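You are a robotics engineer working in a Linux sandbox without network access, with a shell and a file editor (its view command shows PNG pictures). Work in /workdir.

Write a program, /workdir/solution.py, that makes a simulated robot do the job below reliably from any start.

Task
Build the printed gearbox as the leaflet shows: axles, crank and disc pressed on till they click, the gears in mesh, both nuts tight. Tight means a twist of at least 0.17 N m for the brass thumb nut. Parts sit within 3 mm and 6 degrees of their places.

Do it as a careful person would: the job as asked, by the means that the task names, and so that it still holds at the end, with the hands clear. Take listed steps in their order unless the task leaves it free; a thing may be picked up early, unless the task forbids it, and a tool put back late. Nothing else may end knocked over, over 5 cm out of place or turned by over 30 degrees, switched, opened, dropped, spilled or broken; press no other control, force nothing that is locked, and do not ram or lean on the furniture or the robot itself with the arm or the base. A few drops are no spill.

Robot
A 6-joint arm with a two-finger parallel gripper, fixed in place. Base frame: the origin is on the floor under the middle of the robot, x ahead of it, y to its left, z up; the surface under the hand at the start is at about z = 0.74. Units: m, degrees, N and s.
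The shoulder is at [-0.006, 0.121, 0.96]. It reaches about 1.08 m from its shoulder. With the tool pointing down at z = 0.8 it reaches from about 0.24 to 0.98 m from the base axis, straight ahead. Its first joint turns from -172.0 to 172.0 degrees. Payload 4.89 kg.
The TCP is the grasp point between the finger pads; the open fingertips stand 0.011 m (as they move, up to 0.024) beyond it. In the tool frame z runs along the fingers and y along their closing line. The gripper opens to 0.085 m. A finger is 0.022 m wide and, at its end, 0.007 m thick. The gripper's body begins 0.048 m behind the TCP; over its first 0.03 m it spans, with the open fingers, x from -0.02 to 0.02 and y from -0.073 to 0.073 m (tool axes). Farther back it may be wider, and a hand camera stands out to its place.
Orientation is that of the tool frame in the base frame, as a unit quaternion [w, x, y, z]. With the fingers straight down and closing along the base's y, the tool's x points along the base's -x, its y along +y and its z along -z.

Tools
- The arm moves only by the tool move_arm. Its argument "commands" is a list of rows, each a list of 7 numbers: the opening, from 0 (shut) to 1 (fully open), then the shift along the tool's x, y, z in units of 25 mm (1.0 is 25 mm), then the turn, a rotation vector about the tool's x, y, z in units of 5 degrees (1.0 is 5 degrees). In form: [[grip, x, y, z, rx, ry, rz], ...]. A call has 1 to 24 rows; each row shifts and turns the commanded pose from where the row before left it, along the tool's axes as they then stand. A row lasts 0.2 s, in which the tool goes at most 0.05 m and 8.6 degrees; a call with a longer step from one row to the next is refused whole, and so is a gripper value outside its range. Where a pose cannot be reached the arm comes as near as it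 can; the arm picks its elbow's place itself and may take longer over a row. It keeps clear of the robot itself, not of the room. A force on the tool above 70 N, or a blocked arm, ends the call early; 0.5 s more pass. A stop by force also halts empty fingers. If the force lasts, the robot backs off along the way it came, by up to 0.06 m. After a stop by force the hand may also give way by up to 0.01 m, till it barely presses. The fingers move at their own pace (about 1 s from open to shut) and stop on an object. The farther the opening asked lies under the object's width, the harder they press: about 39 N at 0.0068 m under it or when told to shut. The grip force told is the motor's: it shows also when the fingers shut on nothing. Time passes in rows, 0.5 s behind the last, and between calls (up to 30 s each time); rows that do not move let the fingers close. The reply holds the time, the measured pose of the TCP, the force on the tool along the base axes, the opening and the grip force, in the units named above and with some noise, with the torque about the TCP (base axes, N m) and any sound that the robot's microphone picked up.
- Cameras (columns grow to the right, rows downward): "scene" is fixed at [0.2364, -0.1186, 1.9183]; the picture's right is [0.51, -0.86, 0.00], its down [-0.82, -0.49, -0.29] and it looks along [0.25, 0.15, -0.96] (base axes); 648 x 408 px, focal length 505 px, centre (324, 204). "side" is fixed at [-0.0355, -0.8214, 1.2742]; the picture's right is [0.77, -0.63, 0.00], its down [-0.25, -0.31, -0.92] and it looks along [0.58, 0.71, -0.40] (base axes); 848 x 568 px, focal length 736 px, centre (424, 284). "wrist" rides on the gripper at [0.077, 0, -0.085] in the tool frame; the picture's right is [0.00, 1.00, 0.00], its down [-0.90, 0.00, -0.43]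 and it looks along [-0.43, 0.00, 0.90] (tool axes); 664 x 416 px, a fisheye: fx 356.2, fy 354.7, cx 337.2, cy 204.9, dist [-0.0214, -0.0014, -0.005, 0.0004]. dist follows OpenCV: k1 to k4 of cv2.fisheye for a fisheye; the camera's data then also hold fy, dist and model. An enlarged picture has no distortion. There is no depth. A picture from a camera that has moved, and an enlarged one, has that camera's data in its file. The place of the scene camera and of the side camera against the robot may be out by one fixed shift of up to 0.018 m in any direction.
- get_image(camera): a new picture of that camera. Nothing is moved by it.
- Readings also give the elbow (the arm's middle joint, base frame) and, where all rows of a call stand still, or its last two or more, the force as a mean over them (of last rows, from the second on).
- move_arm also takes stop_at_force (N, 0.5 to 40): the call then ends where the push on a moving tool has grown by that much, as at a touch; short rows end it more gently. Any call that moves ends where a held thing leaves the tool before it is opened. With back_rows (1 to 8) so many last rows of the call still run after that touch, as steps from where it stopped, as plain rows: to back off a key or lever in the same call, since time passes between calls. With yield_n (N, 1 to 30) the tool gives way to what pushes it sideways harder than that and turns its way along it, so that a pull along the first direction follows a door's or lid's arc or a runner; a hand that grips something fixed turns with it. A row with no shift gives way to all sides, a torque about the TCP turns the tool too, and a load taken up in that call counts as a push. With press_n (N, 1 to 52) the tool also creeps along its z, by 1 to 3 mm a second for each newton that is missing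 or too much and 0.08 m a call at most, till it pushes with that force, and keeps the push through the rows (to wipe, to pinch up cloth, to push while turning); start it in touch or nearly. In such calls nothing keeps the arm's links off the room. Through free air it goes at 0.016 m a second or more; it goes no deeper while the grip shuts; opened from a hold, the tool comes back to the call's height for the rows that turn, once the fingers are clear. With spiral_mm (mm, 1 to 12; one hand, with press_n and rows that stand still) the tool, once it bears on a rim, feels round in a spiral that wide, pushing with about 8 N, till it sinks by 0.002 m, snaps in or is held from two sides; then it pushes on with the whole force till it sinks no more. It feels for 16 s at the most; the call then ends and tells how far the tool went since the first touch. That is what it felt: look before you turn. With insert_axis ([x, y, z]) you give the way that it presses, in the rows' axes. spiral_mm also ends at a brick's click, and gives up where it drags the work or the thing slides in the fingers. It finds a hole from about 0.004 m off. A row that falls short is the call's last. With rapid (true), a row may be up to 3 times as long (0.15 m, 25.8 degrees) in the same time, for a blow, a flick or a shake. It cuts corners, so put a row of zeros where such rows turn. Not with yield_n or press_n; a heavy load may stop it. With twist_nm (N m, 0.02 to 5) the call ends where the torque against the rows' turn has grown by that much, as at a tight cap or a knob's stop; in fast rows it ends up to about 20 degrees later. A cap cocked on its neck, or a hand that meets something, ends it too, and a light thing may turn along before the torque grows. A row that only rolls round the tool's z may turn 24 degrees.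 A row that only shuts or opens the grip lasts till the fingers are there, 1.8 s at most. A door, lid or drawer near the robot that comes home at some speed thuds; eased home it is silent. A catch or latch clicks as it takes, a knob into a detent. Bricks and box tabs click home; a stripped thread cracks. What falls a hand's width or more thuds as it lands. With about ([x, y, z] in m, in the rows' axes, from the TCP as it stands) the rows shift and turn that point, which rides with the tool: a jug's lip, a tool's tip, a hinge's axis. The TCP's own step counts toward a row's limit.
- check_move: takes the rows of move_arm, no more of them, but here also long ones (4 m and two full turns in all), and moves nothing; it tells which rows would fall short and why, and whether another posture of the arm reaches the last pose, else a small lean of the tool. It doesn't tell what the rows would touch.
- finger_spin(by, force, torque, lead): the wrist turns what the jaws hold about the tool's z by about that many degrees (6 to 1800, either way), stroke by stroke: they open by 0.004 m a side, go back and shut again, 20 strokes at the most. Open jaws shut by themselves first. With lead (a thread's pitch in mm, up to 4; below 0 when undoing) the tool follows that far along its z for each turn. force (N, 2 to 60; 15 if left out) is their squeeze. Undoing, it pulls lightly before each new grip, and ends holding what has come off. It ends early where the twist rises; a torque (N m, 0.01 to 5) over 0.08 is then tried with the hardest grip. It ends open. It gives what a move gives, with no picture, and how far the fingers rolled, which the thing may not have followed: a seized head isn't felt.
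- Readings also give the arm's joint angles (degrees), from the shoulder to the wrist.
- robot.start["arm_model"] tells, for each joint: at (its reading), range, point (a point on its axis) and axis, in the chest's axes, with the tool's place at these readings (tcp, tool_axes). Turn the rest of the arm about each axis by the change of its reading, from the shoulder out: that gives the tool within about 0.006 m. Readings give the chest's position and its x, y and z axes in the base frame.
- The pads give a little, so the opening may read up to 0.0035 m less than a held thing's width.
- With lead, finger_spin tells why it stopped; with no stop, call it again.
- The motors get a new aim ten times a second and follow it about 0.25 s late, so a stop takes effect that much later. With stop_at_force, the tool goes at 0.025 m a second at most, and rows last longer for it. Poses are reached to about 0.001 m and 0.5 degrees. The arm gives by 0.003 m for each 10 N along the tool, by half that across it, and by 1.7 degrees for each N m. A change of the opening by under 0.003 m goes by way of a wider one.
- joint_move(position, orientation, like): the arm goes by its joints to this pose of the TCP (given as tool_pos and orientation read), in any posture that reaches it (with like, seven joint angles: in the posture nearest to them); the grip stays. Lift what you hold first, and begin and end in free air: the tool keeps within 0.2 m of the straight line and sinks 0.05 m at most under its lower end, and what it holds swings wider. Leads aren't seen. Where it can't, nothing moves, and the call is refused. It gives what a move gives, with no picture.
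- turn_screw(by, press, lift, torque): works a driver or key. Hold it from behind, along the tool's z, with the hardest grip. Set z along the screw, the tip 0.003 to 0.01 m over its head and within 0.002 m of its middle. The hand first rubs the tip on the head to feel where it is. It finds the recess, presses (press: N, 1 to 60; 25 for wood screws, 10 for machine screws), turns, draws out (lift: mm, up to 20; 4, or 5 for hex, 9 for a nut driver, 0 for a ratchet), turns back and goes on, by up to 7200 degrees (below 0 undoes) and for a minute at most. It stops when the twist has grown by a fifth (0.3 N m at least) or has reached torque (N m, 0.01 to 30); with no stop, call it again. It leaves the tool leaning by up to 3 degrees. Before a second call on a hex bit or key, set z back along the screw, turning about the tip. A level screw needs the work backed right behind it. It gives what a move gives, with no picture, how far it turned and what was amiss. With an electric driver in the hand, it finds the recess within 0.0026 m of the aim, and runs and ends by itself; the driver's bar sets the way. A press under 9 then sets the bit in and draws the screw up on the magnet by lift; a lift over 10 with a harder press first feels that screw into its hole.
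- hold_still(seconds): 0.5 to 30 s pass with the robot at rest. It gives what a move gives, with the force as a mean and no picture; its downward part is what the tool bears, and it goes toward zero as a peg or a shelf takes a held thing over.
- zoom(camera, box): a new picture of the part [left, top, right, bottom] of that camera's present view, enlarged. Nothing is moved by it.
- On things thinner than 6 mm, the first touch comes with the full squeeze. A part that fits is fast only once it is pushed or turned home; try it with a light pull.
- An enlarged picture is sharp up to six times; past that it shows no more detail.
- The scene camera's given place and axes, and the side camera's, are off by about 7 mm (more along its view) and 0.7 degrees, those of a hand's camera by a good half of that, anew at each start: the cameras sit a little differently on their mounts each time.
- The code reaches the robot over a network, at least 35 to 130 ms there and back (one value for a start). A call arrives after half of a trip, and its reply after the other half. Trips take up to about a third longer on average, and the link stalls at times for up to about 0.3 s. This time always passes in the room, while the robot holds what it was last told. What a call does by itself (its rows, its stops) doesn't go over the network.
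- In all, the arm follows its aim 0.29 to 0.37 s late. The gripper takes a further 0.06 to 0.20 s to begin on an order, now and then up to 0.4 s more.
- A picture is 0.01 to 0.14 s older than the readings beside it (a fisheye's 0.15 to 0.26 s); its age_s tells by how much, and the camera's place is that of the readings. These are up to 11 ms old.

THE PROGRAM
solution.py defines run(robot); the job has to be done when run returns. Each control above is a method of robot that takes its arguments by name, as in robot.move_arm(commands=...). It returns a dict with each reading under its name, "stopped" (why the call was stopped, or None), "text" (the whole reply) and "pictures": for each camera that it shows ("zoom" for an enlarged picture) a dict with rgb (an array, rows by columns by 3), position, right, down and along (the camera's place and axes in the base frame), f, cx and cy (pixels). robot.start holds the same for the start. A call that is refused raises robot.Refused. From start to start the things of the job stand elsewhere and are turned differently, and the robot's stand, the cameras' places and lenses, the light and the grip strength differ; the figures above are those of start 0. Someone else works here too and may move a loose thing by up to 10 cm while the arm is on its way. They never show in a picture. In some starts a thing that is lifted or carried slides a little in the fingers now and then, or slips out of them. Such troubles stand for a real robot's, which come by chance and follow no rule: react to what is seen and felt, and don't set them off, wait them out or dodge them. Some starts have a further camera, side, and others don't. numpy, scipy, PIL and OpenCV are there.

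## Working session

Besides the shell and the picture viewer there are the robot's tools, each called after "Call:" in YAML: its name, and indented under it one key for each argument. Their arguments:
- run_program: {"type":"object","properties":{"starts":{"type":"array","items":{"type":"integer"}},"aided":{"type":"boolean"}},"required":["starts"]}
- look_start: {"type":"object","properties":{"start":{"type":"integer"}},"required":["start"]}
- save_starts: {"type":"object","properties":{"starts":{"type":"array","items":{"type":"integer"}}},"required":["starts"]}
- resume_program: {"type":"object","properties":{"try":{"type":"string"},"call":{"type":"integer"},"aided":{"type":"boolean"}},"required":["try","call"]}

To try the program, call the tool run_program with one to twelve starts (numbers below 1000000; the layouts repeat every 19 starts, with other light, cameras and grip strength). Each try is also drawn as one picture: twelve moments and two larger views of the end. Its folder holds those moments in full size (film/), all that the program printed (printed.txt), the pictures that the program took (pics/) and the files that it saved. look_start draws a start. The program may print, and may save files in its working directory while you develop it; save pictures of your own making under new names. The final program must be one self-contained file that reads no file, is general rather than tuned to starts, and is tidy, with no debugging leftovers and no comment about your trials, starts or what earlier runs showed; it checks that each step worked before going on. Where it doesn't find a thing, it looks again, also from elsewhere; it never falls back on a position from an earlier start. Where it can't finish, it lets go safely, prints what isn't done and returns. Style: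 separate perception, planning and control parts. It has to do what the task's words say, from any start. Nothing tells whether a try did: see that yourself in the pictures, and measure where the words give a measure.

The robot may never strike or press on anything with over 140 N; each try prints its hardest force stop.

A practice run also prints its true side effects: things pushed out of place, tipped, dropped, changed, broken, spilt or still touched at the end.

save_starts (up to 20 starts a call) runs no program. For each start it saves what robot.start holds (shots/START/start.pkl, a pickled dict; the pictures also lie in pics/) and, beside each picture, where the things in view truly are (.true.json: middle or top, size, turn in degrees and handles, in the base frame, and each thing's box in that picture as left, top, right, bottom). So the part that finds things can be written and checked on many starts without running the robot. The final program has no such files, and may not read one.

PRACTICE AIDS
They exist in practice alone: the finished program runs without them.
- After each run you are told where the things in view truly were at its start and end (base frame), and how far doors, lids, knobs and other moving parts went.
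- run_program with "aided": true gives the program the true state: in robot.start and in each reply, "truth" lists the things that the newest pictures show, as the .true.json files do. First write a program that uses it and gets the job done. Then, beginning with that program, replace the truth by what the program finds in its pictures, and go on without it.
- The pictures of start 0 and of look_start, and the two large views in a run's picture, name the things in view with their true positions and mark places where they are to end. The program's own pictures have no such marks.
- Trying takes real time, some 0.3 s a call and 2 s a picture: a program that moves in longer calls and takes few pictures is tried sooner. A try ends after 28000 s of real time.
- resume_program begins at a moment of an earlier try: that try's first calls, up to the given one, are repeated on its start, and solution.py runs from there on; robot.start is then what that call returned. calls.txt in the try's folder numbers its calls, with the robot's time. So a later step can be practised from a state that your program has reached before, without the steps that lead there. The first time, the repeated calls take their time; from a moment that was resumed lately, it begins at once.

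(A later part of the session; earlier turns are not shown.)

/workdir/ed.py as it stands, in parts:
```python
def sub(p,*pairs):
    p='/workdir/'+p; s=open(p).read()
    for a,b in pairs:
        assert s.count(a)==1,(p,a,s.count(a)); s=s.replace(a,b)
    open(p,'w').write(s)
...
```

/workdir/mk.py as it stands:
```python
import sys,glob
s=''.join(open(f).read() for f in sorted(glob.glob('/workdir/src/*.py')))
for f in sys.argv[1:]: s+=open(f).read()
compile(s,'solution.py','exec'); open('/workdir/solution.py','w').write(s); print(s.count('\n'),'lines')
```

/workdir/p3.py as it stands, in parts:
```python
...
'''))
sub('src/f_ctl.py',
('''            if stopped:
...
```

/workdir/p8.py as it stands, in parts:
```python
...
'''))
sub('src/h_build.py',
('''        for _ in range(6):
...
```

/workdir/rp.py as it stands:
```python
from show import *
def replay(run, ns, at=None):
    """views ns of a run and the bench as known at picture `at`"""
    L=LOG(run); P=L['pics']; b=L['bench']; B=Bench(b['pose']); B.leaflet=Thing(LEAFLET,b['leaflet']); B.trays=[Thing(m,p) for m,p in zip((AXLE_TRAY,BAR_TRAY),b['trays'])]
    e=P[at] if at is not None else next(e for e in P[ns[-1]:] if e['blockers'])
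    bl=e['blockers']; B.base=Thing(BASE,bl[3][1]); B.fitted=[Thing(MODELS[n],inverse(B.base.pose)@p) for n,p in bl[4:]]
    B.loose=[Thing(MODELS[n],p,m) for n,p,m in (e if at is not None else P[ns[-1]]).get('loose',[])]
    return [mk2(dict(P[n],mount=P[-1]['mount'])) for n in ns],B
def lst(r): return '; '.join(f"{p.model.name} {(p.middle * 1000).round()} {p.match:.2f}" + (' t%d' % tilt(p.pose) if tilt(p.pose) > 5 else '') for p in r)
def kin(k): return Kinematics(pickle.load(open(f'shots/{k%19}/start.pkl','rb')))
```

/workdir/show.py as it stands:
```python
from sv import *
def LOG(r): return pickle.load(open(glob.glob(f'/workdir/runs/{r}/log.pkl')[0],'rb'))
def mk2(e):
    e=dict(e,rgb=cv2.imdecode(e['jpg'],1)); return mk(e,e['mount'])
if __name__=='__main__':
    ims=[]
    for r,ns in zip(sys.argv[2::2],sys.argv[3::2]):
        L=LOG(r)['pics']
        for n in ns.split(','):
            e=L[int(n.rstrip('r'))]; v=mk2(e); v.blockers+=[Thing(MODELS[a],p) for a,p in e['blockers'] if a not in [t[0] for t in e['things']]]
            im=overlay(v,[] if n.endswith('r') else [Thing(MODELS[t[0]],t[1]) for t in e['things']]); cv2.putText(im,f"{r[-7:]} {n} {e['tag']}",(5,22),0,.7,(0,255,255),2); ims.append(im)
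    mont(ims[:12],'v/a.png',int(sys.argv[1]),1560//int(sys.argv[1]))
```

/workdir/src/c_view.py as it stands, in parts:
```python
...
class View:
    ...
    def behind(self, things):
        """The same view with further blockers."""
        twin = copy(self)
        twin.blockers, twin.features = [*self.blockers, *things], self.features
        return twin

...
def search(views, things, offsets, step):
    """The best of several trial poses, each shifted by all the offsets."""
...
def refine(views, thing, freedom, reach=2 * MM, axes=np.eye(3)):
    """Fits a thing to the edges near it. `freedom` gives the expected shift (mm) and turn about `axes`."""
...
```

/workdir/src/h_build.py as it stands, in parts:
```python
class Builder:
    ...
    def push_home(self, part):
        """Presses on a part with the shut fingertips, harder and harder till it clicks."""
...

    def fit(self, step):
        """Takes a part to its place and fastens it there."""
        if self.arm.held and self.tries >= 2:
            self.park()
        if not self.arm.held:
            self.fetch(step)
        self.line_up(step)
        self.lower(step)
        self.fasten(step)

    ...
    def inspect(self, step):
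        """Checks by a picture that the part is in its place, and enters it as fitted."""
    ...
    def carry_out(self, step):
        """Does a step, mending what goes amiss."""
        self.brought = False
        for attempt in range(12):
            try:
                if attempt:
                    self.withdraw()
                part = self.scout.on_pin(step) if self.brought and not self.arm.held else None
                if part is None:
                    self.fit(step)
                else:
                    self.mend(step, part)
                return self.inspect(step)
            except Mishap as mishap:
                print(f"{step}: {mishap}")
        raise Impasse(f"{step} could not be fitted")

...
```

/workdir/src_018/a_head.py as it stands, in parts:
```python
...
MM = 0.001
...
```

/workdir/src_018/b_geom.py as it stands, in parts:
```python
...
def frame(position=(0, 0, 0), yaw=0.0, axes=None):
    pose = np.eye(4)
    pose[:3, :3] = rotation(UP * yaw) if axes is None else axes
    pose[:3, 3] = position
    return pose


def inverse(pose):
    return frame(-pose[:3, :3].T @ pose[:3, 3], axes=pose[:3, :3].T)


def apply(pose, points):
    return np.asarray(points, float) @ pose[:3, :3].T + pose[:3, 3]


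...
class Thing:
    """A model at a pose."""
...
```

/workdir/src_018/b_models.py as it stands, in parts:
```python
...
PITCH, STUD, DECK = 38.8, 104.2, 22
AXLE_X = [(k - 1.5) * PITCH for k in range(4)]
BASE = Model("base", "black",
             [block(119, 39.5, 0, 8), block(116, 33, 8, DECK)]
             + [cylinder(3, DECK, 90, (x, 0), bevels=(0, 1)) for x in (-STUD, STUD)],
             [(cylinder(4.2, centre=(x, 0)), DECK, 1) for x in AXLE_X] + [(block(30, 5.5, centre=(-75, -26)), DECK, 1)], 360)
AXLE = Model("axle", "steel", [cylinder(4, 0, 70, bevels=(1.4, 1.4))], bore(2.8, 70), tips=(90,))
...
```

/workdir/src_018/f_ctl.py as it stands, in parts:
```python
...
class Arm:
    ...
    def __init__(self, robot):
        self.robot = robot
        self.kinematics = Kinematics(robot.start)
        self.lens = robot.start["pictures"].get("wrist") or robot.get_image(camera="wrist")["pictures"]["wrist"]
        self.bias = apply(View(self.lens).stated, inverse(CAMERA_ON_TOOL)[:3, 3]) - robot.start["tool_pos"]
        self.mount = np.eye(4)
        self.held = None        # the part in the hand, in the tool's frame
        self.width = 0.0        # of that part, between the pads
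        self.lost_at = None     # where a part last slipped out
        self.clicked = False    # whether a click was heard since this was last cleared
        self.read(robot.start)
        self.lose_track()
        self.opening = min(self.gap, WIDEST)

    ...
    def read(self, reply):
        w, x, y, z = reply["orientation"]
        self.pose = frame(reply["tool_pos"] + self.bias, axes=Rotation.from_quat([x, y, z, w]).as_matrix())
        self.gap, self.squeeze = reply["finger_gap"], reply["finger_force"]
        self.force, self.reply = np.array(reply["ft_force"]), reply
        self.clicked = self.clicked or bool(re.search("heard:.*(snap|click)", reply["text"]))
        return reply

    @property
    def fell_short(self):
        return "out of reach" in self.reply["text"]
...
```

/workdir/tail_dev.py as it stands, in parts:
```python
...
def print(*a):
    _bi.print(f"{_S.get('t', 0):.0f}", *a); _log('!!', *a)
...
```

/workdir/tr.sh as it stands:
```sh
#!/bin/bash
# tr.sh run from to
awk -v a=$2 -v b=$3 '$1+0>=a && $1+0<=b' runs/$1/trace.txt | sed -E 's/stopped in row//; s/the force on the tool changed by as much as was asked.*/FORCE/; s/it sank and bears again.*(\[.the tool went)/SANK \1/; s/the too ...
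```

```bash
cd /workdir; grep -a "heard" runs/015_start11/trace.txt | cut -c1-150 | tr -s ' '; ./tr.sh 015_start11 470 500 200 | head -20; cat > t72.py <<'E'
from rp import *
r=sys.argv[1]; P=LOG(r)['pics']
for e in P:
    if e['tag'].startswith('on_pin') and 3<=e['step']<=15:
        v=mk2(e); bl=[Thing(MODELS[a],p) for a,p in e['blockers']]
        base=[t for t in e['things'] if t[0]=='base']; 
        if not base: continue
        base=Thing(BASE,base[-1][1]); out=[]
        for x in AXLE_X[1:3]:
            others=[b for b in bl if b.model is not AXLE]+[Thing(MODELS[t[0]],t[1]) for t in e['things'] if t[0] not in('base','axle')]
            place=np.array([x,0,DECK-14])*MM
            f=refine([v.behind(others)],Thing(AXLE,base.pose@frame(place)),(.15,.15,2,0,0,0),2*MM)
            out.append('%.1f m%.2f'%((apply(inverse(base.pose),f.position)-place)[2]*1000,f.match))
        print(e['n'],e['step'],out)
E
python t72.py 015_start11; echo; grep -ac "send<lower\| lower<" /dev/null; python - <<'E'
import glob,re
for d in sorted(glob.glob('/workdir/runs/01[5-8]_*')):
    L=open(d+'/trace.txt',errors='ignore').read().split('\n'); step=None; seq=[]
    for l in L:
        m=re.search(r'===== (\d+)',l)
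        if m: step=int(m.group(1))
        m=re.search(r'held@\[(.*?)\] F \[(.*?)\]',l)
        if m and re.search(r'(send<lower| lower<)',l) and step in (8,9,10): seq.append('%.1f/%.0f%s'%(float(m.group(1).split()[2])-9*(step-7),float(m.group(2).split(',')[2]),'POP' if 'pop\'' in l else ''))
        elif seq:
            if len(seq)>1: print(d[-11:],step,' '.join(seq))
            seq=[]
E
```

```text
 135.3 lower<fit [419.7 -17.7 816. ] held@[-57.7 -0.4 -13.6] F [-0.4, -0.9, 1.1] Mz -0.01 gap 0.0076 43.7 ['heard: snap'] stopped in row 10: the 
 175.1 fasten<fit [460.7 -21.3 814.6] held@[-18.4 0.2 -15.3] F [-4.2, 1.6, 19.0] Mz -0.01 gap 0.0076 43.5 ['heard: snap'] 
 211.9 lower<fit [497.7 -24.6 815.3] held@[ 19.3 0.3 -13.6] F [0.1, 0.5, 0.9] Mz -0.01 gap 0.0078 43.9 ['heard: snap'] stopped in row 10: the fo
 250.6 lower<fit [535.4 -27.8 815.4] held@[ 58.6 0.4 -14.1] F [0.7, 0.3, 1.0] Mz -0.03 gap 0.0077 43.8 ['heard: snap'] stopped in row 10: the fo
 477.8 lower<fit [497.1 -23.5 823.1] held@[19.2 0.5 27.9] F [1.8, -0.8, 0.6] Mz -0.01 gap 0.028 43.3 ['heard: pop'] 
 1172.1 lower<fit [419.8 -16.3 843.5] held@[-57.2 -0. 56.1] F [-0.4, -0.3, 0.7] Mz -0.02 gap 0.0269 44.4 ['heard: snap'] stopped in row 9: the f
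 1204.8 lower<fit [536.9 -27.4 849.1] held@[58.5 -0.1 55.1] F [0.4, 0.6, 0.6] Mz 0.02 gap 0.0516 42.8 ['heard: snap'] stopped in row 9: the force o
 470.9 sink<line_up [497.3 -24.6 859. ] held@[19.5 -0.3 63.8] F [0.8, 0.7, -0.1] Mz -0.01 gap 0.028 44.2 
 472.4 sink<line_up [497.3 -24.5 853.7] held@[19.3 -0.4 58.5] F [1.2, 0.3, 0.0] Mz 0.02 gap 0.028 43.7 
 476.4 lower<fit [497.6 -24.2 819.9] held@[19.7 -0. 24.7] F [0.2, -0.1, 1.5] Mz 0.01 gap 0.028 43.9 17: FORCE
 477.8 lower<fit [497.1 -23.5 823.1] held@[19.2 0.5 27.9] F [1.8, -0.8, 0.6] Mz -0.01 gap 0.028 43.3 ['heard: pop'] 
 479.0 lower<fit [496.7 -24. 823.6] held@[18.9 -0. 28.4] F [0.7, -0.4, -0.3] Mz 0.03 gap 0.028 43.3 
 481.2 lower<fit [497.6 -23.8 813.5] held@[19.9 0.2 18.3] F [0.0, 0.8, 2.1] Mz 0.0 gap 0.028 43.8 7: FORCE
 482.4 fasten<fit [498.4 -24.3 813.6] held@[20.8 -0.2 18.4] F [0.4, -0.3, -0.6] Mz -0.03 gap 0.028 43.8 
 483.9 set_fingers<let_go [498.4 -24.3 813.6] F [0.8, 0.1, 0.1] Mz -0.03 gap 0.0384 0.2 
 485.9 rise<let_go [497.9 -22.8 881.8] F [-0.3, 1.3, 0.1] Mz -0.02 gap 0.0384 0.1 
 487.9 set_fingers<rise [498. -22.8 881.5] F [0.7, 0.1, -0.7] Mz 0.0 gap 0.0855 0.1 
 487.9 pic 81 on_pin<inspect
 487.9 base True base [477.9 -22.4 738.9] yaw -5.2 tilt 0.0 m 0.85
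 487.9 on pin green gear [ 0.1 -0.1 1. ] yaw 166.0 m 0.61
 487.9 ===== 10 the output gear at x = 58 mm
 494.4 travel<close_up [ 903.3 -233.6 870.7] F [-0.8, -0.1, -0.2] Mz 0.0 gap 0.0855 0.0 
 494.4 !! the output gear at x = 58 mm: the hand was stopped on its way
 495.6 rise<withdraw [ 903.3 -233.6 870.7] F [0.1, 0.5, 0.0] Mz 0.0 gap 0.0855 0.2 
 496.7 set_fingers<rise [ 903.3 -233.6 870.7] F [0.4, -0.1, -0.3] Mz -0.01 gap 0.0855 0.0 
 498.4 travel<close_up [ 904.1 -233. 864.9] F [0.1, -0.2, 0.0] Mz -0.01 gap 0.0855 0.0 
 498.4 pic 82 close_up<examine
45 3 ['-0.5 m0.80', '-0.8 m0.74']
51 4 ['1.3 m0.79', '0.5 m0.84']
57 5 ['-0.7 m0.79', '-0.1 m0.74']
63 6 ['-0.5 m0.65', '-0.8 m0.71']
69 7 ['0.7 m0.77', '-0.1 m0.84']
75 8 ['1.3 m0.75', '0.5 m0.85']
81 9 ['-0.4 m0.81', '0.6 m0.55']
87 10 ['-0.4 m0.72', '0.6 m0.45']
93 11 ['-0.0 m0.74', '0.0 m0.00']
99 12 ['0.0 m0.00', '-1.9 m0.67']
105 13 ['1.0 m0.77', '2.4 m0.74']
111 14 ['-0.4 m0.76', '1.9 m0.59']
112 14 ['-0.4 m0.78', '1.1 m0.85']
118 15 ['0.6 m0.66', '1.0 m0.77']

0
015_start11 9 6.7/2 9.9/1POP 10.4/-0 0.3/2
015_start12 10 7.7/1 10.0/-2 10.7/-1 0.3/0
015_start14 9 7.2/0 10.3/-1 10.3/-1 0.4/0
/016_start0 8 8.0/0 -0.2/-1 -0.2/1
/016_start0 9 7.3/-1 4.3/1 0.2/1
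/016_start0 10 8.8/1 4.5/-1 -0.2/1
016_start16 8 8.8/1 0.4/-0 0.4/1
016_start16 9 7.0/-0 2.8/2 0.2/-0
016_start18 8 7.7/-0 0.3/2 0.3/1
016_start18 9 7.1/-0 3.4/0 0.3/1
/016_start2 8 7.2/0 -0.1/-0 -0.1/0
/016_start3 8 7.1/-1 3.3/1 0.1/1
/016_start3 9 6.8/1 3.6/1 0.3/1
/016_start3 10 7.6/0 1.6/0 -0.4/0
017_start20 8 9.9/-1 6.0/0 -0.3/-1
017_start20 10 7.1/-2 3.6/1 -0.2/2
017_start21 9 7.2/-0 4.3/2 0.1/0
017_start22 8 21.9/-2 0.1/0 0.1/0
017_start22 9 6.9/-0 0.0/3 -0.1/1
017_start22 10 30.3/0 1.0/0 1.0/1
017_start28 10 7.7/0 5.1/1 -0.4/0
018_start42 10 7.3/-0 3.7/-0 -0.1/1
018_start49 10 9.7/0 4.3/0 0.8/1
018_start50 9 8.1/-1 0.3/2 0.3/2
```

```bash
cd /workdir; cat > p10.py <<'E'
from ed import *
sub('src/f_ctl.py',
('''        self.read(robot.start)
''','''        self.popped = False     # likewise, whether something was heard to come out of its catch
        self.read(robot.start)
'''),
('''        return reply

    @property
    def fell_short''','''        self.popped = self.popped or bool(re.search("heard:.*pop", reply["text"]))
        return reply

    @property
    def fell_short'''))
sub('src/h_build.py',
('''    def fit(self, step):
''','''    def secure_axles(self):
        """Presses the axles that can be got at home again, if something was heard to come loose."""
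        if self.arm.popped:
            self.arm.popped = False
            for axle in (part for part in self.bench.assembly if part.model is AXLE):
                with suppress(Mishap):
                    self.push_home(axle)

    def fit(self, step):
'''),
('''                return self.inspect(step)
''','''                self.inspect(step)
                return self.secure_axles()
'''))
E
python p10.py; python mk.py tail_dev.py cfg.py tail_drop.py
```

```text
2245 lines
```

Call:
run_program:
  starts: [51,52,53,54,59,60,64,49]
  aided: true

```text
start 51: the program ran to its end; ended at 972 s after 462 calls; force stops 0; side effects: none; picture: runs/019_start51/film.png
truly, at the start (base frame, m): gearbox base middle [0.624, 0.17, 0.785], turned -89.0 degrees; short spacer middle [0.596, 0.481, 0.75], turned 93.0 degrees; medium spacer middle [0.78, 0.28, 0.749], turned -148.0 degrees; long spacer middle [0.55, 0.435, 0.759], turned -139.0 degrees; medium spacer middle [0.787, 0.327, 0.749], turned 176.0 degrees; short spacer middle [0.725, 0.254, 0.744], turned -25.0 degrees; orange tall pinion middle [0.658, -0.153, 0.779], turned 115.0 degrees; blue double gear middle [0.833, -0.137, 0.749], turned 133.0 degrees; green double gear middle [0.392, -0.149, 0.749], turned -59.0 degrees; red output gear middle [0.667, -0.083, 0.765], turned -6.0 degrees; bridge bar middle [0.728, -0.135, 0.762], turned -90.0 degrees; bridge pillar middle [0.549, 0.207, 0.763], turned 21.0 degrees; bridge pillar middle [0.555, 0.396, 0.769], turned -121.0 degrees; steel axle middle [0.716, 0.545, 0.781], turned -90.0 degrees; steel axle middle [0.716, 0.485, 0.781], turned -90.0 degrees; steel axle middle [0.716, 0.425, 0.781], turned -90.0 degrees
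truly, at the end (base frame, m): gearbox base middle [0.624, 0.169, 0.785], turned -89.0 degrees; short spacer middle [0.596, 0.481, 0.75], turned 93.0 degrees; medium spacer middle [0.625, 0.15, 0.771], turned -72.0 degrees; long spacer middle [0.625, 0.111, 0.775], turned 55.0 degrees; medium spacer middle [0.787, 0.327, 0.749], turned 176.0 degrees; short spacer middle [0.624, 0.189, 0.766], turned 51.0 degrees; orange tall pinion middle [0.624, 0.227, 0.795], turned 135.0 degrees; blue double gear middle [0.754, 0.029, 0.756], turned 178.0 degrees; green double gear middle [0.392, -0.149, 0.749], turned -59.0 degrees; red output gear middle [0.667, -0.083, 0.765], turned -6.0 degrees; bridge bar middle [0.728, -0.135, 0.762], turned -90.0 degrees; bridge pillar middle [0.549, 0.207, 0.763], turned 21.0 degrees; bridge pillar middle [0.555, 0.396, 0.769], turned -121.0 degrees; steel axle middle [0.625, 0.111, 0.783], turned 147.0 degrees; steel axle middle [0.625, 0.15, 0.783], turned -29.0 degrees; steel axle middle [0.624, 0.189, 0.783], turned -32.0 degrees
382 INDUCED DROP pinion row 13 of 22
387 the pinion at x = -58 mm: it slipped out of the fingers
482 the pinion at x = -58 mm: it is no longer where it was
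598 INDUCED DROP blue gear row 9 of 24
603 the blue gear at x = -19 mm: it slipped out of the fingers
972 Stopped: no blue gear was found
972 Not done: the blue gear at x = -19 mm, the green gear at x = 19 mm, the output gear at x = 58 mm, the pillar at x = -104 mm, the pillar at x = 104 mm, the medium spacer at x = -19 mm, the short spacer at x = 19 mm, the bridge bar at x = 0 mm, the thumb nut at x = -104 mm, the thumb nut at x = 104 mm, the crank at x = -58 mm, the disc at x = 58 mm

start 52: the program ran to its end; ended at 1924 s after 1009 calls; force stops 0; side effects: none; picture: runs/019_start52/film.png
truly, at the start (base frame, m): gearbox base middle [0.685, 0.098, 0.785], turned -90.0 degrees; short spacer middle [0.584, 0.409, 0.75], turned -175.0 degrees; medium spacer middle [0.771, 0.546, 0.755], turned 126.0 degrees; long spacer middle [0.78, 0.595, 0.753], turned 32.0 degrees; medium spacer middle [0.98, 0.376, 0.749], turned -94.0 degrees; short spacer middle [0.721, 0.417, 0.75], turned -148.0 degrees; orange tall pinion middle [0.667, -0.065, 0.779], turned -52.0 degrees; blue double gear middle [0.703, -0.275, 0.755], turned -90.0 degrees; green double gear middle [0.52, -0.074, 0.749], turned -109.0 degrees; red output gear middle [0.522, -0.258, 0.759], turned 81.0 degrees; bridge bar middle [0.778, -0.185, 0.762], turned -90.0 degrees; bridge pillar middle [0.922, 0.372, 0.763], turned 100.0 degrees; bridge pillar middle [0.631, 0.283, 0.769], turned -70.0 degrees; steel axle middle [0.748, 0.508, 0.781], turned -89.0 degrees; steel axle middle [0.749, 0.448, 0.781], turned -89.0 degrees; steel axle middle [0.751, 0.388, 0.781], turned -89.0 degrees
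truly, at the end (base frame, m): gearbox base middle [0.685, 0.098, 0.785], turned -90.0 degrees; short spacer middle [0.685, 0.079, 0.802], turned 85.0 degrees; medium spacer middle [0.685, 0.079, 0.771], turned 18.0 degrees; long spacer middle [0.686, 0.04, 0.775], turned -95.0 degrees; medium spacer middle [0.685, 0.118, 0.798], turned 174.0 degrees; short spacer middle [0.685, 0.118, 0.766], turned 139.0 degrees; orange tall pinion middle [0.685, 0.157, 0.795], turned 169.0 degrees; blue double gear middle [0.685, 0.118, 0.78], turned 176.0 degrees; green double gear middle [0.685, 0.079, 0.789], turned -144.0 degrees; red output gear middle [0.685, 0.04, 0.808], turned 34.0 degrees; bridge bar middle [0.686, 0.098, 0.812], turned -90.0 degrees; bridge pillar middle [0.685, 0.202, 0.785], turned -177.0 degrees; bridge pillar middle [0.686, -0.006, 0.785], turned 149.0 degrees; steel axle middle [0.685, 0.04, 0.783], turned 151.0 degrees; steel axle middle [0.685, 0.079, 0.783], turned 151.0 degrees; steel axle middle [0.685, 0.118, 0.783], turned 166.0 degrees
486 INDUCED DROP blue gear row 11 of 18
491 the blue gear at x = -19 mm: it slipped out of the fingers
698 the output gear at x = 58 mm: it is no longer where it was
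705 the output gear at x = 58 mm: it is no longer where it was
734 INDUCED DROP output gear row 2 of 16
738 the output gear at x = 58 mm: it slipped out of the fingers
825 INDUCED DROP pillar row 9 of 18
830 the pillar at x = -104 mm: it slipped out of the fingers
1013 INDUCED DROP pillar row 6 of 22
1018 the pillar at x = 104 mm: it slipped out of the fingers
1112 INDUCED DROP medium spacer row 2 of 22
1116 the medium spacer at x = -19 mm: it slipped out of the fingers
1204 INDUCED DROP short spacer row 16 of 20
1211 the short spacer at x = 19 mm: it slipped out of the fingers
1232 INDUCED DROP bridge bar row 11 of 16
1238 the bridge bar at x = 0 mm: it slipped out of the fingers
1258 INDUCED DROP thumb nut row 7 of 20
1262 the thumb nut at x = -104 mm: it slipped out of the fingers
1387 INDUCED DROP thumb nut row 14 of 24
1393 the thumb nut at x = 104 mm: it slipped out of the fingers
1491 the thumb nut at x = 104 mm: it is no longer where it was
1571 the thumb nut at x = 104 mm: it is no longer where it was
1663 INDUCED DROP crank row 9 of 20
1668 the crank at x = -58 mm: it slipped out of the fingers
1781 the crank at x = -58 mm: it is no longer where it was
1924 Stopped: time cap
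1924 Not done: the crank at x = -58 mm, the disc at x = 58 mm

start 53: the program ran to its end; ended at 1679 s after 617 calls; force stops 0; side effects: none; picture: runs/019_start53/film.png
truly, at the start (base frame, m): gearbox base middle [0.668, 0.06, 0.785], turned -90.0 degrees; short spacer middle [0.573, 0.214, 0.744], turned -12.0 degrees; medium spacer middle [0.578, 0.099, 0.749], turned 126.0 degrees; long spacer middle [0.476, 0.397, 0.753], turned -127.0 degrees; medium spacer middle [0.807, 0.525, 0.749], turned -46.0 degrees; short spacer middle [0.94, 0.398, 0.744], turned 178.0 degrees; orange tall pinion middle [0.828, 0.024, 0.773], turned 61.0 degrees; blue double gear middle [0.922, -0.184, 0.749], turned 161.0 degrees; green double gear middle [0.492, -0.169, 0.749], turned -147.0 degrees; red output gear middle [0.669, -0.277, 0.765], turned -80.0 degrees; bridge bar middle [0.778, -0.235, 0.762], turned -90.0 degrees; bridge pillar middle [0.838, 0.231, 0.763], turned 176.0 degrees; bridge pillar middle [0.544, 0.491, 0.763], turned 80.0 degrees; steel axle middle [0.766, 0.445, 0.781], turned -90.0 degrees; steel axle middle [0.766, 0.385, 0.781], turned -90.0 degrees; steel axle middle [0.766, 0.325, 0.781], turned -90.0 degrees
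truly, at the end (base frame, m): gearbox base middle [0.668, 0.061, 0.785], turned -90.0 degrees; short spacer middle [0.573, 0.214, 0.744], turned -12.0 degrees; medium spacer middle [0.578, 0.099, 0.749], turned 126.0 degrees; long spacer middle [0.476, 0.397, 0.753], turned -127.0 degrees; medium spacer middle [0.807, 0.525, 0.749], turned -46.0 degrees; short spacer middle [0.94, 0.398, 0.744], turned 178.0 degrees; orange tall pinion middle [0.828, 0.024, 0.773], turned 61.0 degrees; blue double gear middle [0.922, -0.184, 0.749], turned 161.0 degrees; green double gear middle [0.492, -0.169, 0.749], turned -147.0 degrees; red output gear middle [0.669, -0.277, 0.765], turned -80.0 degrees; bridge bar middle [0.778, -0.235, 0.762], turned -90.0 degrees; bridge pillar middle [0.838, 0.231, 0.763], turned 176.0 degrees; bridge pillar middle [0.544, 0.491, 0.763], turned 80.0 degrees; steel axle middle [0.668, 0.042, 0.783], turned 150.0 degrees; steel axle middle [0.668, 0.08, 0.783], turned -76.0 degrees; steel axle middle [0.667, 0.119, 0.783], turned 165.0 degrees
98 INDUCED DROP axle row 18 of 22
105 the axle at x = -58 mm: it slipped out of the fingers
209 INDUCED DROP axle row 8 of 22
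214 the axle at x = -19 mm: it slipped out of the fingers
445 the axle at x = 58 mm: it is no longer where it was
548 the axle at x = 58 mm: it is no longer where it was
650 the axle at x = 58 mm: it is no longer where it was
755 the axle at x = 58 mm: it is no longer where it was
849 the axle at x = 58 mm: it is no longer where it was
946 the axle at x = 58 mm: it is no longer where it was
1070 the axle at x = 58 mm: it is no longer where it was
1221 the axle at x = 58 mm: it is no longer where it was
1315 the axle at x = 58 mm: it is no longer where it was
1406 the axle at x = 58 mm: it is no longer where it was
1573 the axle at x = 58 mm: it is no longer where it was
1670 the axle at x = 58 mm: it is no longer where it was
1679 Stopped: the axle at x = 58 mm could not be fitted
1679 Not done: the axle at x = 58 mm, the short spacer at x = -19 mm, the medium spacer at x = 19 mm, the long spacer at x = 58 mm, the pinion at x = -58 mm, the blue gear at x = -19 mm, the green gear at x = 19 mm, the output gear at x = 58 mm, the pillar at x = -104 mm, the pillar at x = 104 mm, the medium spacer at x = -19 mm, the short spacer at x = 19 mm, the bridge bar at x = 0 mm, the thumb nut at x = -104 mm, the thumb nut at x = 104 mm, the crank at x = -58 mm, the disc at x = 58 mm

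start 54: the program ran to its end; ended at 1321 s after 568 calls; force stops 0; side effects: none; picture: runs/019_start54/film.png
truly, at the start (base frame, m): gearbox base middle [0.47, 0.0, 0.785], turned -41.0 degrees; short spacer middle [0.366, 0.332, 0.744], turned 169.0 degrees; medium spacer middle [0.739, 0.081, 0.749], turned -163.0 degrees; long spacer middle [0.701, 0.175, 0.759], turned -74.0 degrees; medium spacer middle [0.592, 0.432, 0.755], turned 64.0 degrees; short spacer middle [0.877, 0.309, 0.744], turned -178.0 degrees; orange tall pinion middle [0.694, -0.081, 0.773], turned -105.0 degrees; blue double gear middle [0.419, -0.294, 0.749], turned -83.0 degrees; green double gear middle [0.588, -0.381, 0.755], turned -123.0 degrees; red output gear middle [0.825, -0.268, 0.759], turned -46.0 degrees; bridge bar middle [0.678, -0.285, 0.762], turned -90.0 degrees; bridge pillar middle [0.54, 0.181, 0.769], turned -72.0 degrees; bridge pillar middle [0.643, 0.368, 0.769], turned -116.0 degrees; steel axle middle [0.675, 0.397, 0.781], turned -89.0 degrees; steel axle middle [0.676, 0.337, 0.781], turned -89.0 degrees; steel axle middle [0.677, 0.277, 0.781], turned -89.0 degrees
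truly, at the end (base frame, m): gearbox base middle [0.468, 0.0, 0.785], turned -41.0 degrees; short spacer middle [0.454, 0.012, 0.766], turned 110.0 degrees; medium spacer middle [0.483, -0.013, 0.771], turned 155.0 degrees; long spacer middle [0.512, -0.039, 0.775], turned -100.0 degrees; medium spacer middle [0.592, 0.432, 0.755], turned 64.0 degrees; short spacer middle [0.877, 0.309, 0.744], turned -178.0 degrees; orange tall pinion middle [0.424, 0.038, 0.795], turned -161.0 degrees; blue double gear middle [0.453, 0.012, 0.78], turned -41.0 degrees; green double gear middle [0.483, -0.013, 0.789], turned -81.0 degrees; red output gear middle [0.512, -0.039, 0.808], turned -66.0 degrees; bridge bar middle [0.678, -0.285, 0.762], turned -90.0 degrees; bridge pillar middle [0.389, 0.068, 0.785], turned -121.0 degrees; bridge pillar middle [0.539, -0.06, 0.771], turned 138.0 degrees; steel axle middle [0.512, -0.039, 0.783], turned -145.0 degrees; steel axle middle [0.483, -0.013, 0.783], turned -145.0 degrees; steel axle middle [0.454, 0.012, 0.783], turned -145.0 degrees
394 INDUCED DROP blue gear row 2 of 16
398 the blue gear at x = -19 mm: it slipped out of the fingers
490 INDUCED DROP green gear row 16 of 18
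496 the green gear at x = 19 mm: it slipped out of the fingers
581 INDUCED DROP output gear row 13 of 18
588 the output gear at x = 58 mm: it slipped out of the fingers
606 INDUCED DROP pillar row 5 of 14
610 the pillar at x = -104 mm: it slipped out of the fingers
689 INDUCED DROP pillar row 12 of 20
694 the pillar at x = 104 mm: it slipped out of the fingers
862 the pillar at x = 104 mm: it cannot be gripped where it lies
905 the pillar at x = 104 mm: it cannot be gripped where it lies
947 the pillar at x = 104 mm: it cannot be gripped where it lies
989 the pillar at x = 104 mm: it cannot be gripped where it lies
1031 the pillar at x = 104 mm: it cannot be gripped where it lies
1072 the pillar at x = 104 mm: it cannot be gripped where it lies
1113 the pillar at x = 104 mm: it cannot be gripped where it lies
1157 the pillar at x = 104 mm: it cannot be gripped where it lies
1200 the pillar at x = 104 mm: it cannot be gripped where it lies
1241 the pillar at x = 104 mm: it cannot be gripped where it lies
1284 the pillar at x = 104 mm: it cannot be gripped where it lies
1321 Stopped: the pillar at x = 104 mm could not be fitted
1321 Not done: the pillar at x = 104 mm, the medium spacer at x = -19 mm, the short spacer at x = 19 mm, the bridge bar at x = 0 mm, the thumb nut at x = -104 mm, the thumb nut at x = 104 mm, the crank at x = -58 mm, the disc at x = 58 mm

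start 59: the program ran to its end; ended at 1429 s after 817 calls; force stops 0; side effects: none; picture: runs/019_start59/film.png
truly, at the start (base frame, m): gearbox base middle [0.544, 0.06, 0.785], turned -1.0 degrees; short spacer middle [0.543, 0.426, 0.744], turned 61.0 degrees; medium spacer middle [0.721, 0.452, 0.755], turned -15.0 degrees; long spacer middle [0.821, 0.023, 0.753], turned 104.0 degrees; medium spacer middle [0.928, 0.438, 0.749], turned 45.0 degrees; short spacer middle [0.637, 0.317, 0.75], turned -82.0 degrees; orange tall pinion middle [0.707, -0.121, 0.779], turned 1.0 degrees; blue double gear middle [0.746, -0.436, 0.749], turned -154.0 degrees; green double gear middle [0.76, -0.019, 0.749], turned -173.0 degrees; red output gear middle [0.528, -0.198, 0.759], turned -104.0 degrees; bridge bar middle [0.778, -0.235, 0.762], turned -90.0 degrees; bridge pillar middle [0.814, 0.111, 0.763], turned 74.0 degrees; bridge pillar middle [0.65, 0.564, 0.763], turned 176.0 degrees; steel axle middle [0.763, 0.435, 0.781], turned -91.0 degrees; steel axle middle [0.762, 0.375, 0.781], turned -91.0 degrees; steel axle middle [0.76, 0.315, 0.781], turned -91.0 degrees
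truly, at the end (base frame, m): gearbox base middle [0.541, 0.06, 0.785], turned -1.0 degrees; short spacer middle [0.561, 0.06, 0.802], turned 34.0 degrees; medium spacer middle [0.561, 0.06, 0.771], turned -46.0 degrees; long spacer middle [0.6, 0.059, 0.775], turned 117.0 degrees; medium spacer middle [0.522, 0.06, 0.798], turned 130.0 degrees; short spacer middle [0.522, 0.06, 0.766], turned -101.0 degrees; orange tall pinion middle [0.483, 0.061, 0.795], turned 50.0 degrees; blue double gear middle [0.522, 0.06, 0.78], turned -108.0 degrees; green double gear middle [0.561, 0.06, 0.789], turned -171.0 degrees; red output gear middle [0.6, 0.06, 0.808], turned -74.0 degrees; bridge bar middle [0.542, 0.06, 0.812], turned -1.0 degrees; bridge pillar middle [0.437, 0.063, 0.785], turned 61.0 degrees; bridge pillar middle [0.645, 0.059, 0.785], turned 137.0 degrees; steel axle middle [0.6, 0.059, 0.783], turned -107.0 degrees; steel axle middle [0.561, 0.06, 0.783], turned -107.0 degrees; steel axle middle [0.522, 0.061, 0.783], turned -107.0 degrees
543 INDUCED DROP pillar row 5 of 17
547 the pillar at x = -104 mm: it slipped out of the fingers
637 INDUCED DROP pillar row 13 of 21
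643 the pillar at x = 104 mm: it slipped out of the fingers
756 INDUCED DROP medium spacer row 13 of 16
762 the medium spacer at x = -19 mm: it slipped out of the fingers
896 INDUCED DROP short spacer row 6 of 18
901 the short spacer at x = 19 mm: it slipped out of the fingers
986 INDUCED DROP bridge bar row 18 of 20
993 the bridge bar at x = 0 mm: it slipped out of the fingers
1046 INDUCED DROP thumb nut row 3 of 20
1050 the thumb nut at x = -104 mm: it slipped out of the fingers
1162 INDUCED DROP thumb nut row 6 of 22
1168 the thumb nut at x = 104 mm: it slipped out of the fingers
1190 the thumb nut at x = 104 mm: it is no longer where it was
1327 INDUCED DROP disc row 4 of 21
1331 the disc at x = 58 mm: it slipped out of the fingers
1429 The gearbox is built.

start 60: the program ran to its end; ended at 1565 s after 834 calls; force stops 0; side effects: none; picture: runs/019_start60/film.png
truly, at the start (base frame, m): gearbox base middle [0.612, 0.013, 0.785], turned -90.0 degrees; short spacer middle [0.619, 0.508, 0.744], turned 105.0 degrees; medium spacer middle [0.539, 0.097, 0.749], turned -27.0 degrees; long spacer middle [0.597, 0.416, 0.759], turned 74.0 degrees; medium spacer middle [0.516, -0.092, 0.749], turned 41.0 degrees; short spacer middle [0.464, 0.134, 0.744], turned -91.0 degrees; orange tall pinion middle [0.538, 0.003, 0.773], turned -4.0 degrees; blue double gear middle [0.91, -0.262, 0.749], turned -42.0 degrees; green double gear middle [0.715, 0.081, 0.749], turned 34.0 degrees; red output gear middle [0.457, -0.172, 0.759], turned 99.0 degrees; bridge bar middle [0.728, -0.285, 0.762], turned -90.0 degrees; bridge pillar middle [0.773, 0.357, 0.763], turned 120.0 degrees; bridge pillar middle [0.72, 0.239, 0.769], turned 17.0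 degrees; steel axle middle [0.693, 0.404, 0.781], turned -91.0 degrees; steel axle middle [0.692, 0.344, 0.781], turned -91.0 degrees; steel axle middle [0.691, 0.284, 0.781], turned -91.0 degrees
truly, at the end (base frame, m): gearbox base middle [0.611, 0.013, 0.785], turned -90.0 degrees; short spacer middle [0.611, -0.007, 0.802], turned -160.0 degrees; medium spacer middle [0.611, -0.006, 0.771], turned -114.0 degrees; long spacer middle [0.612, -0.045, 0.775], turned -46.0 degrees; medium spacer middle [0.611, 0.032, 0.798], turned -18.0 degrees; short spacer middle [0.611, 0.032, 0.766], turned -166.0 degrees; orange tall pinion middle [0.611, 0.071, 0.795], turned 118.0 degrees; blue double gear middle [0.611, 0.032, 0.78], turned -77.0 degrees; green double gear middle [0.611, -0.006, 0.789], turned -53.0 degrees; red output gear middle [0.611, -0.045, 0.808], turned 46.0 degrees; bridge bar middle [0.611, 0.013, 0.812], turned -90.0 degrees; bridge pillar middle [0.612, -0.091, 0.785], turned 37.0 degrees; bridge pillar middle [0.61, 0.117, 0.785], turned -110.0 degrees; steel axle middle [0.611, -0.045, 0.783], turned 164.0 degrees; steel axle middle [0.611, -0.007, 0.783], turned 164.0 degrees; steel axle middle [0.611, 0.032, 0.783], turned 164.0 degrees
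383 INDUCED DROP pinion row 10 of 17
388 the pinion at x = -58 mm: it slipped out of the fingers
480 INDUCED DROP blue gear row 4 of 21
484 the blue gear at x = -19 mm: it slipped out of the fingers
583 INDUCED DROP green gear row 17 of 19
590 the green gear at x = 19 mm: it slipped out of the fingers
647 INDUCED DROP output gear row 14 of 16
653 the output gear at x = 58 mm: it slipped out of the fingers
672 INDUCED DROP pillar row 19 of 22
680 the pillar at x = -104 mm: it slipped out of the fingers
700 INDUCED DROP pillar row 20 of 22
707 the pillar at x = 104 mm: it slipped out of the fingers
768 INDUCED DROP short spacer row 12 of 24
774 the short spacer at x = 19 mm: it slipped out of the fingers
862 INDUCED DROP bridge bar row 2 of 16
866 the bridge bar at x = 0 mm: it slipped out of the fingers
960 INDUCED DROP thumb nut row 1 of 24
963 the thumb nut at x = -104 mm: it slipped out of the fingers
992 the thumb nut at x = -104 mm: the fingers did not shut on it as they should
1100 INDUCED DROP thumb nut row 6 of 23
1105 the thumb nut at x = 104 mm: it slipped out of the fingers
1214 INDUCED DROP crank row 4 of 18
1218 the crank at x = -58 mm: it slipped out of the fingers
1343 the crank at x = -58 mm: it is no longer where it was
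1484 INDUCED DROP disc row 11 of 18
1490 the disc at x = 58 mm: it slipped out of the fingers
1565 The gearbox is built.

start 64: the program ran to its end; ended at 1714 s after 912 calls; force stops 0; side effects: none; picture: runs/019_start64/film.png
truly, at the start (base frame, m): gearbox base middle [0.564, 0.098, 0.785], turned -92.0 degrees; short spacer middle [0.6, 0.402, 0.75], turned 79.0 degrees; medium spacer middle [0.649, 0.137, 0.749], turned -131.0 degrees; long spacer middle [0.756, 0.456, 0.753], turned 92.0 degrees; medium spacer middle [0.682, 0.011, 0.749], turned 77.0 degrees; short spacer middle [0.742, 0.128, 0.744], turned 135.0 degrees; orange tall pinion middle [0.762, -0.168, 0.773], turned 51.0 degrees; blue double gear middle [0.861, -0.143, 0.749], turned -2.0 degrees; green double gear middle [0.458, -0.105, 0.749], turned -6.0 degrees; red output gear middle [0.315, -0.249, 0.759], turned 59.0 degrees; bridge bar middle [0.678, -0.185, 0.762], turned -90.0 degrees; bridge pillar middle [0.777, 0.386, 0.763], turned 8.0 degrees; bridge pillar middle [0.357, 0.374, 0.763], turned 33.0 degrees; steel axle middle [0.666, 0.495, 0.781], turned -90.0 degrees; steel axle middle [0.666, 0.435, 0.781], turned -90.0 degrees; steel axle middle [0.666, 0.375, 0.781], turned -90.0 degrees
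truly, at the end (base frame, m): gearbox base middle [0.564, 0.098, 0.785], turned -92.0 degrees; short spacer middle [0.563, 0.079, 0.802], turned -51.0 degrees; medium spacer middle [0.563, 0.079, 0.771], turned 149.0 degrees; long spacer middle [0.561, 0.04, 0.775], turned -30.0 degrees; medium spacer middle [0.564, 0.117, 0.798], turned -54.0 degrees; short spacer middle [0.564, 0.117, 0.766], turned -122.0 degrees; orange tall pinion middle [0.566, 0.156, 0.795], turned -97.0 degrees; blue double gear middle [0.564, 0.117, 0.78], turned 62.0 degrees; green double gear middle [0.562, 0.079, 0.789], turned -56.0 degrees; red output gear middle [0.561, 0.04, 0.808], turned 30.0 degrees; bridge bar middle [0.563, 0.097, 0.812], turned 87.0 degrees; bridge pillar middle [0.559, -0.006, 0.785], turned -93.0 degrees; bridge pillar middle [0.567, 0.202, 0.785], turned -157.0 degrees; steel axle middle [0.561, 0.04, 0.783], turned 148.0 degrees; steel axle middle [0.563, 0.078, 0.783], turned 148.0 degrees; steel axle middle [0.564, 0.117, 0.783], turned -17.0 degrees
432 INDUCED DROP blue gear row 10 of 17
437 the blue gear at x = -19 mm: it slipped out of the fingers
595 INDUCED DROP green gear row 5 of 18
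599 the green gear at x = 19 mm: it slipped out of the fingers
752 INDUCED DROP output gear row 3 of 18
755 the output gear at x = 58 mm: it slipped out of the fingers
846 INDUCED DROP pillar row 10 of 16
851 the pillar at x = -104 mm: it slipped out of the fingers
942 INDUCED DROP pillar row 4 of 22
946 the pillar at x = 104 mm: it slipped out of the fingers
1041 INDUCED DROP medium spacer row 13 of 21
1047 the medium spacer at x = -19 mm: it slipped out of the fingers
1123 INDUCED DROP short spacer row 1 of 24
1126 the short spacer at x = 19 mm: it slipped out of the fingers
1212 INDUCED DROP bridge bar row 10 of 16
1218 the bridge bar at x = 0 mm: it slipped out of the fingers
1311 INDUCED DROP thumb nut row 10 of 19
1317 the thumb nut at x = -104 mm: it slipped out of the fingers
1421 INDUCED DROP thumb nut row 5 of 22
1425 the thumb nut at x = 104 mm: it slipped out of the fingers
1537 INDUCED DROP crank row 19 of 21
1544 the crank at x = -58 mm: it slipped out of the fingers
1714 Stopped: no crank was found
1714 Not done: the crank at x = -58 mm, the disc at x = 58 mm

start 49: the program ran to its end; ended at 1827 s after 972 calls; force stops 0; side effects: none; picture: runs/019_start49/film.png
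truly, at the start (base frame, m): gearbox base middle [0.479, -0.024, 0.785], turned -5.0 degrees; short spacer middle [0.454, 0.255, 0.744], turned 94.0 degrees; medium spacer middle [0.563, 0.405, 0.755], turned -74.0 degrees; long spacer middle [0.722, 0.099, 0.753], turned -4.0 degrees; medium spacer middle [0.751, 0.035, 0.749], turned 120.0 degrees; short spacer middle [0.739, 0.141, 0.744], turned 25.0 degrees; orange tall pinion middle [0.831, -0.279, 0.773], turned 71.0 degrees; blue double gear middle [0.57, -0.171, 0.755], turned -47.0 degrees; green double gear middle [0.578, -0.309, 0.755], turned -102.0 degrees; red output gear middle [0.903, -0.224, 0.759], turned -25.0 degrees; bridge bar middle [0.728, -0.235, 0.762], turned -90.0 degrees; bridge pillar middle [0.677, 0.251, 0.769], turned 31.0 degrees; bridge pillar middle [0.606, 0.487, 0.769], turned 111.0 degrees; steel axle middle [0.716, 0.445, 0.781], turned -90.0 degrees; steel axle middle [0.716, 0.385, 0.781], turned -90.0 degrees; steel axle middle [0.716, 0.325, 0.781], turned -90.0 degrees
truly, at the end (base frame, m): gearbox base middle [0.478, -0.023, 0.785], turned -5.0 degrees; short spacer middle [0.459, -0.021, 0.766], turned 93.0 degrees; medium spacer middle [0.459, -0.021, 0.798], turned 115.0 degrees; long spacer middle [0.536, -0.028, 0.775], turned -8.0 degrees; medium spacer middle [0.498, -0.025, 0.771], turned 130.0 degrees; short spacer middle [0.498, -0.025, 0.802], turned 41.0 degrees; orange tall pinion middle [0.42, -0.017, 0.795], turned 66.0 degrees; blue double gear middle [0.459, -0.021, 0.78], turned -27.0 degrees; green double gear middle [0.497, -0.025, 0.789], turned -81.0 degrees; red output gear middle [0.536, -0.029, 0.808], turned 115.0 degrees; bridge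 bar middle [0.479, -0.023, 0.812], turned -5.0 degrees; bridge pillar middle [0.581, -0.033, 0.785], turned -114.0 degrees; bridge pillar middle [0.375, -0.013, 0.785], turned 75.0 degrees; steel axle middle [0.536, -0.028, 0.783], turned -125.0 degrees; steel axle middle [0.498, -0.025, 0.783], turned -26.0 degrees; steel axle middle [0.459, -0.021, 0.783], turned -111.0 degrees
171 the axle at x = 19 mm: it slipped out of the fingers
389 the short spacer at x = -19 mm: it is no longer where it was
395 the short spacer at x = -19 mm: it is no longer where it was
620 INDUCED DROP green gear row 13 of 16
624 the green gear at x = 19 mm: it slipped out of the fingers
768 INDUCED DROP output gear row 15 of 18
774 the output gear at x = 58 mm: it slipped out of the fingers
943 INDUCED DROP pillar row 10 of 18
948 the pillar at x = -104 mm: it slipped out of the fingers
1124 INDUCED DROP medium spacer row 15 of 20
1130 the medium spacer at x = -19 mm: it slipped out of the fingers
1256 INDUCED DROP short spacer row 3 of 15
1260 the short spacer at x = 19 mm: it slipped out of the fingers
1288 the short spacer at x = 19 mm: it does not show in its place
1402 INDUCED DROP thumb nut row 8 of 24
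1406 the thumb nut at x = -104 mm: it slipped out of the fingers
1520 INDUCED DROP thumb nut row 3 of 21
1523 the thumb nut at x = 104 mm: it slipped out of the fingers
1621 INDUCED DROP crank row 12 of 14
1627 the crank at x = -58 mm: it slipped out of the fingers
1676 INDUCED DROP disc row 7 of 13
1681 the disc at x = 58 mm: it slipped out of the fingers
1774 the disc at x = 58 mm: it is no longer where it was
1827 The gearbox is built.
```

```bash
cd /workdir; ls; ls runs | tail -20; wc -l src/*; cat tr.sh; cat mk.py
```

```text
cal005.pkl
cal010.pkl
cfg.py
dev.py
e1.py
e2.py
ed.py
fix010.pkl
lib0.py
mk.py
mkx.py
mont.py
p1.py
p10.py
p2.py
p3.py
p4.py
p5.py
p6.py
p7.py
p8.py
p9.py
pics
rp.py
runs
shots
show.py
solution.py
src
src_014
src_016
src_018
start0
sv.py
t1.py
t10.py
t11.py
t12.py
t13.py
t14.py
t15.py
t16.py
t2.py
t20.py
t21.py
t22.py
t23.py
t24.py
t25.py
t26.py
t27.py
t3.py
t30.py
t31.py
t32.py
t33.py
t34.py
t35.py
t4.py
t40.py
t41.py
t42.py
t43.py
t44.py
t45.py
t46.py
t47.py
t5.py
t50.py
t51.py
t52.py
t53.py
t54.py
t55.py
t56.py
t57.py
t58.py
t59.py
t6.py
t60.py
t61.py
t62.py
t63.py
t64.py
t65.py
t66.py
t67.py
t68.py
t69.py
t7.py
t70.py
t71.py
t72.py
t8.py
t9.py
tail_dev.py
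tail_drop.py
tr.sh
trace.txt
v
vis0.py
x1.py
x1run.py
x2run.py
x3run.py
x4run.py
x5run.py
017_start27
017_start28
017_start36
017_start37
018_start38
018_start39
018_start42
018_start43
018_start44
018_start48
018_start49
018_start50
019_start49
019_start51
019_start52
019_start53
019_start54
019_start59
019_start60
019_start64
    24 src/a_head.py
   278 src/b_geom.py
    89 src/b_models.py
   285 src/c_view.py
   379 src/d_find.py
   163 src/e_arm.py
   242 src/e_plan.py
   132 src/f_ctl.py
   168 src/g_scout.py
   345 src/h_build.py
  2105 total
#!/bin/bash
# tr.sh run from to
awk -v a=$2 -v b=$3 '$1+0>=a && $1+0<=b' runs/$1/trace.txt | sed -E 's/stopped in row//; s/the force on the tool changed by as much as was asked.*/FORCE/; s/it sank and bears again.*(\[.the tool went)/SANK \1/; s/the tool went since the first touch//; s/ +/ /g; s/<carry_out//' | cut -c1-${4:-200}
import sys,glob
s=''.join(open(f).read() for f in sorted(glob.glob('/workdir/src/*.py')))
for f in sys.argv[1:]: s+=open(f).read()
compile(s,'solution.py','exec'); open('/workdir/solution.py','w').write(s); print(s.count('\n'),'lines')
```

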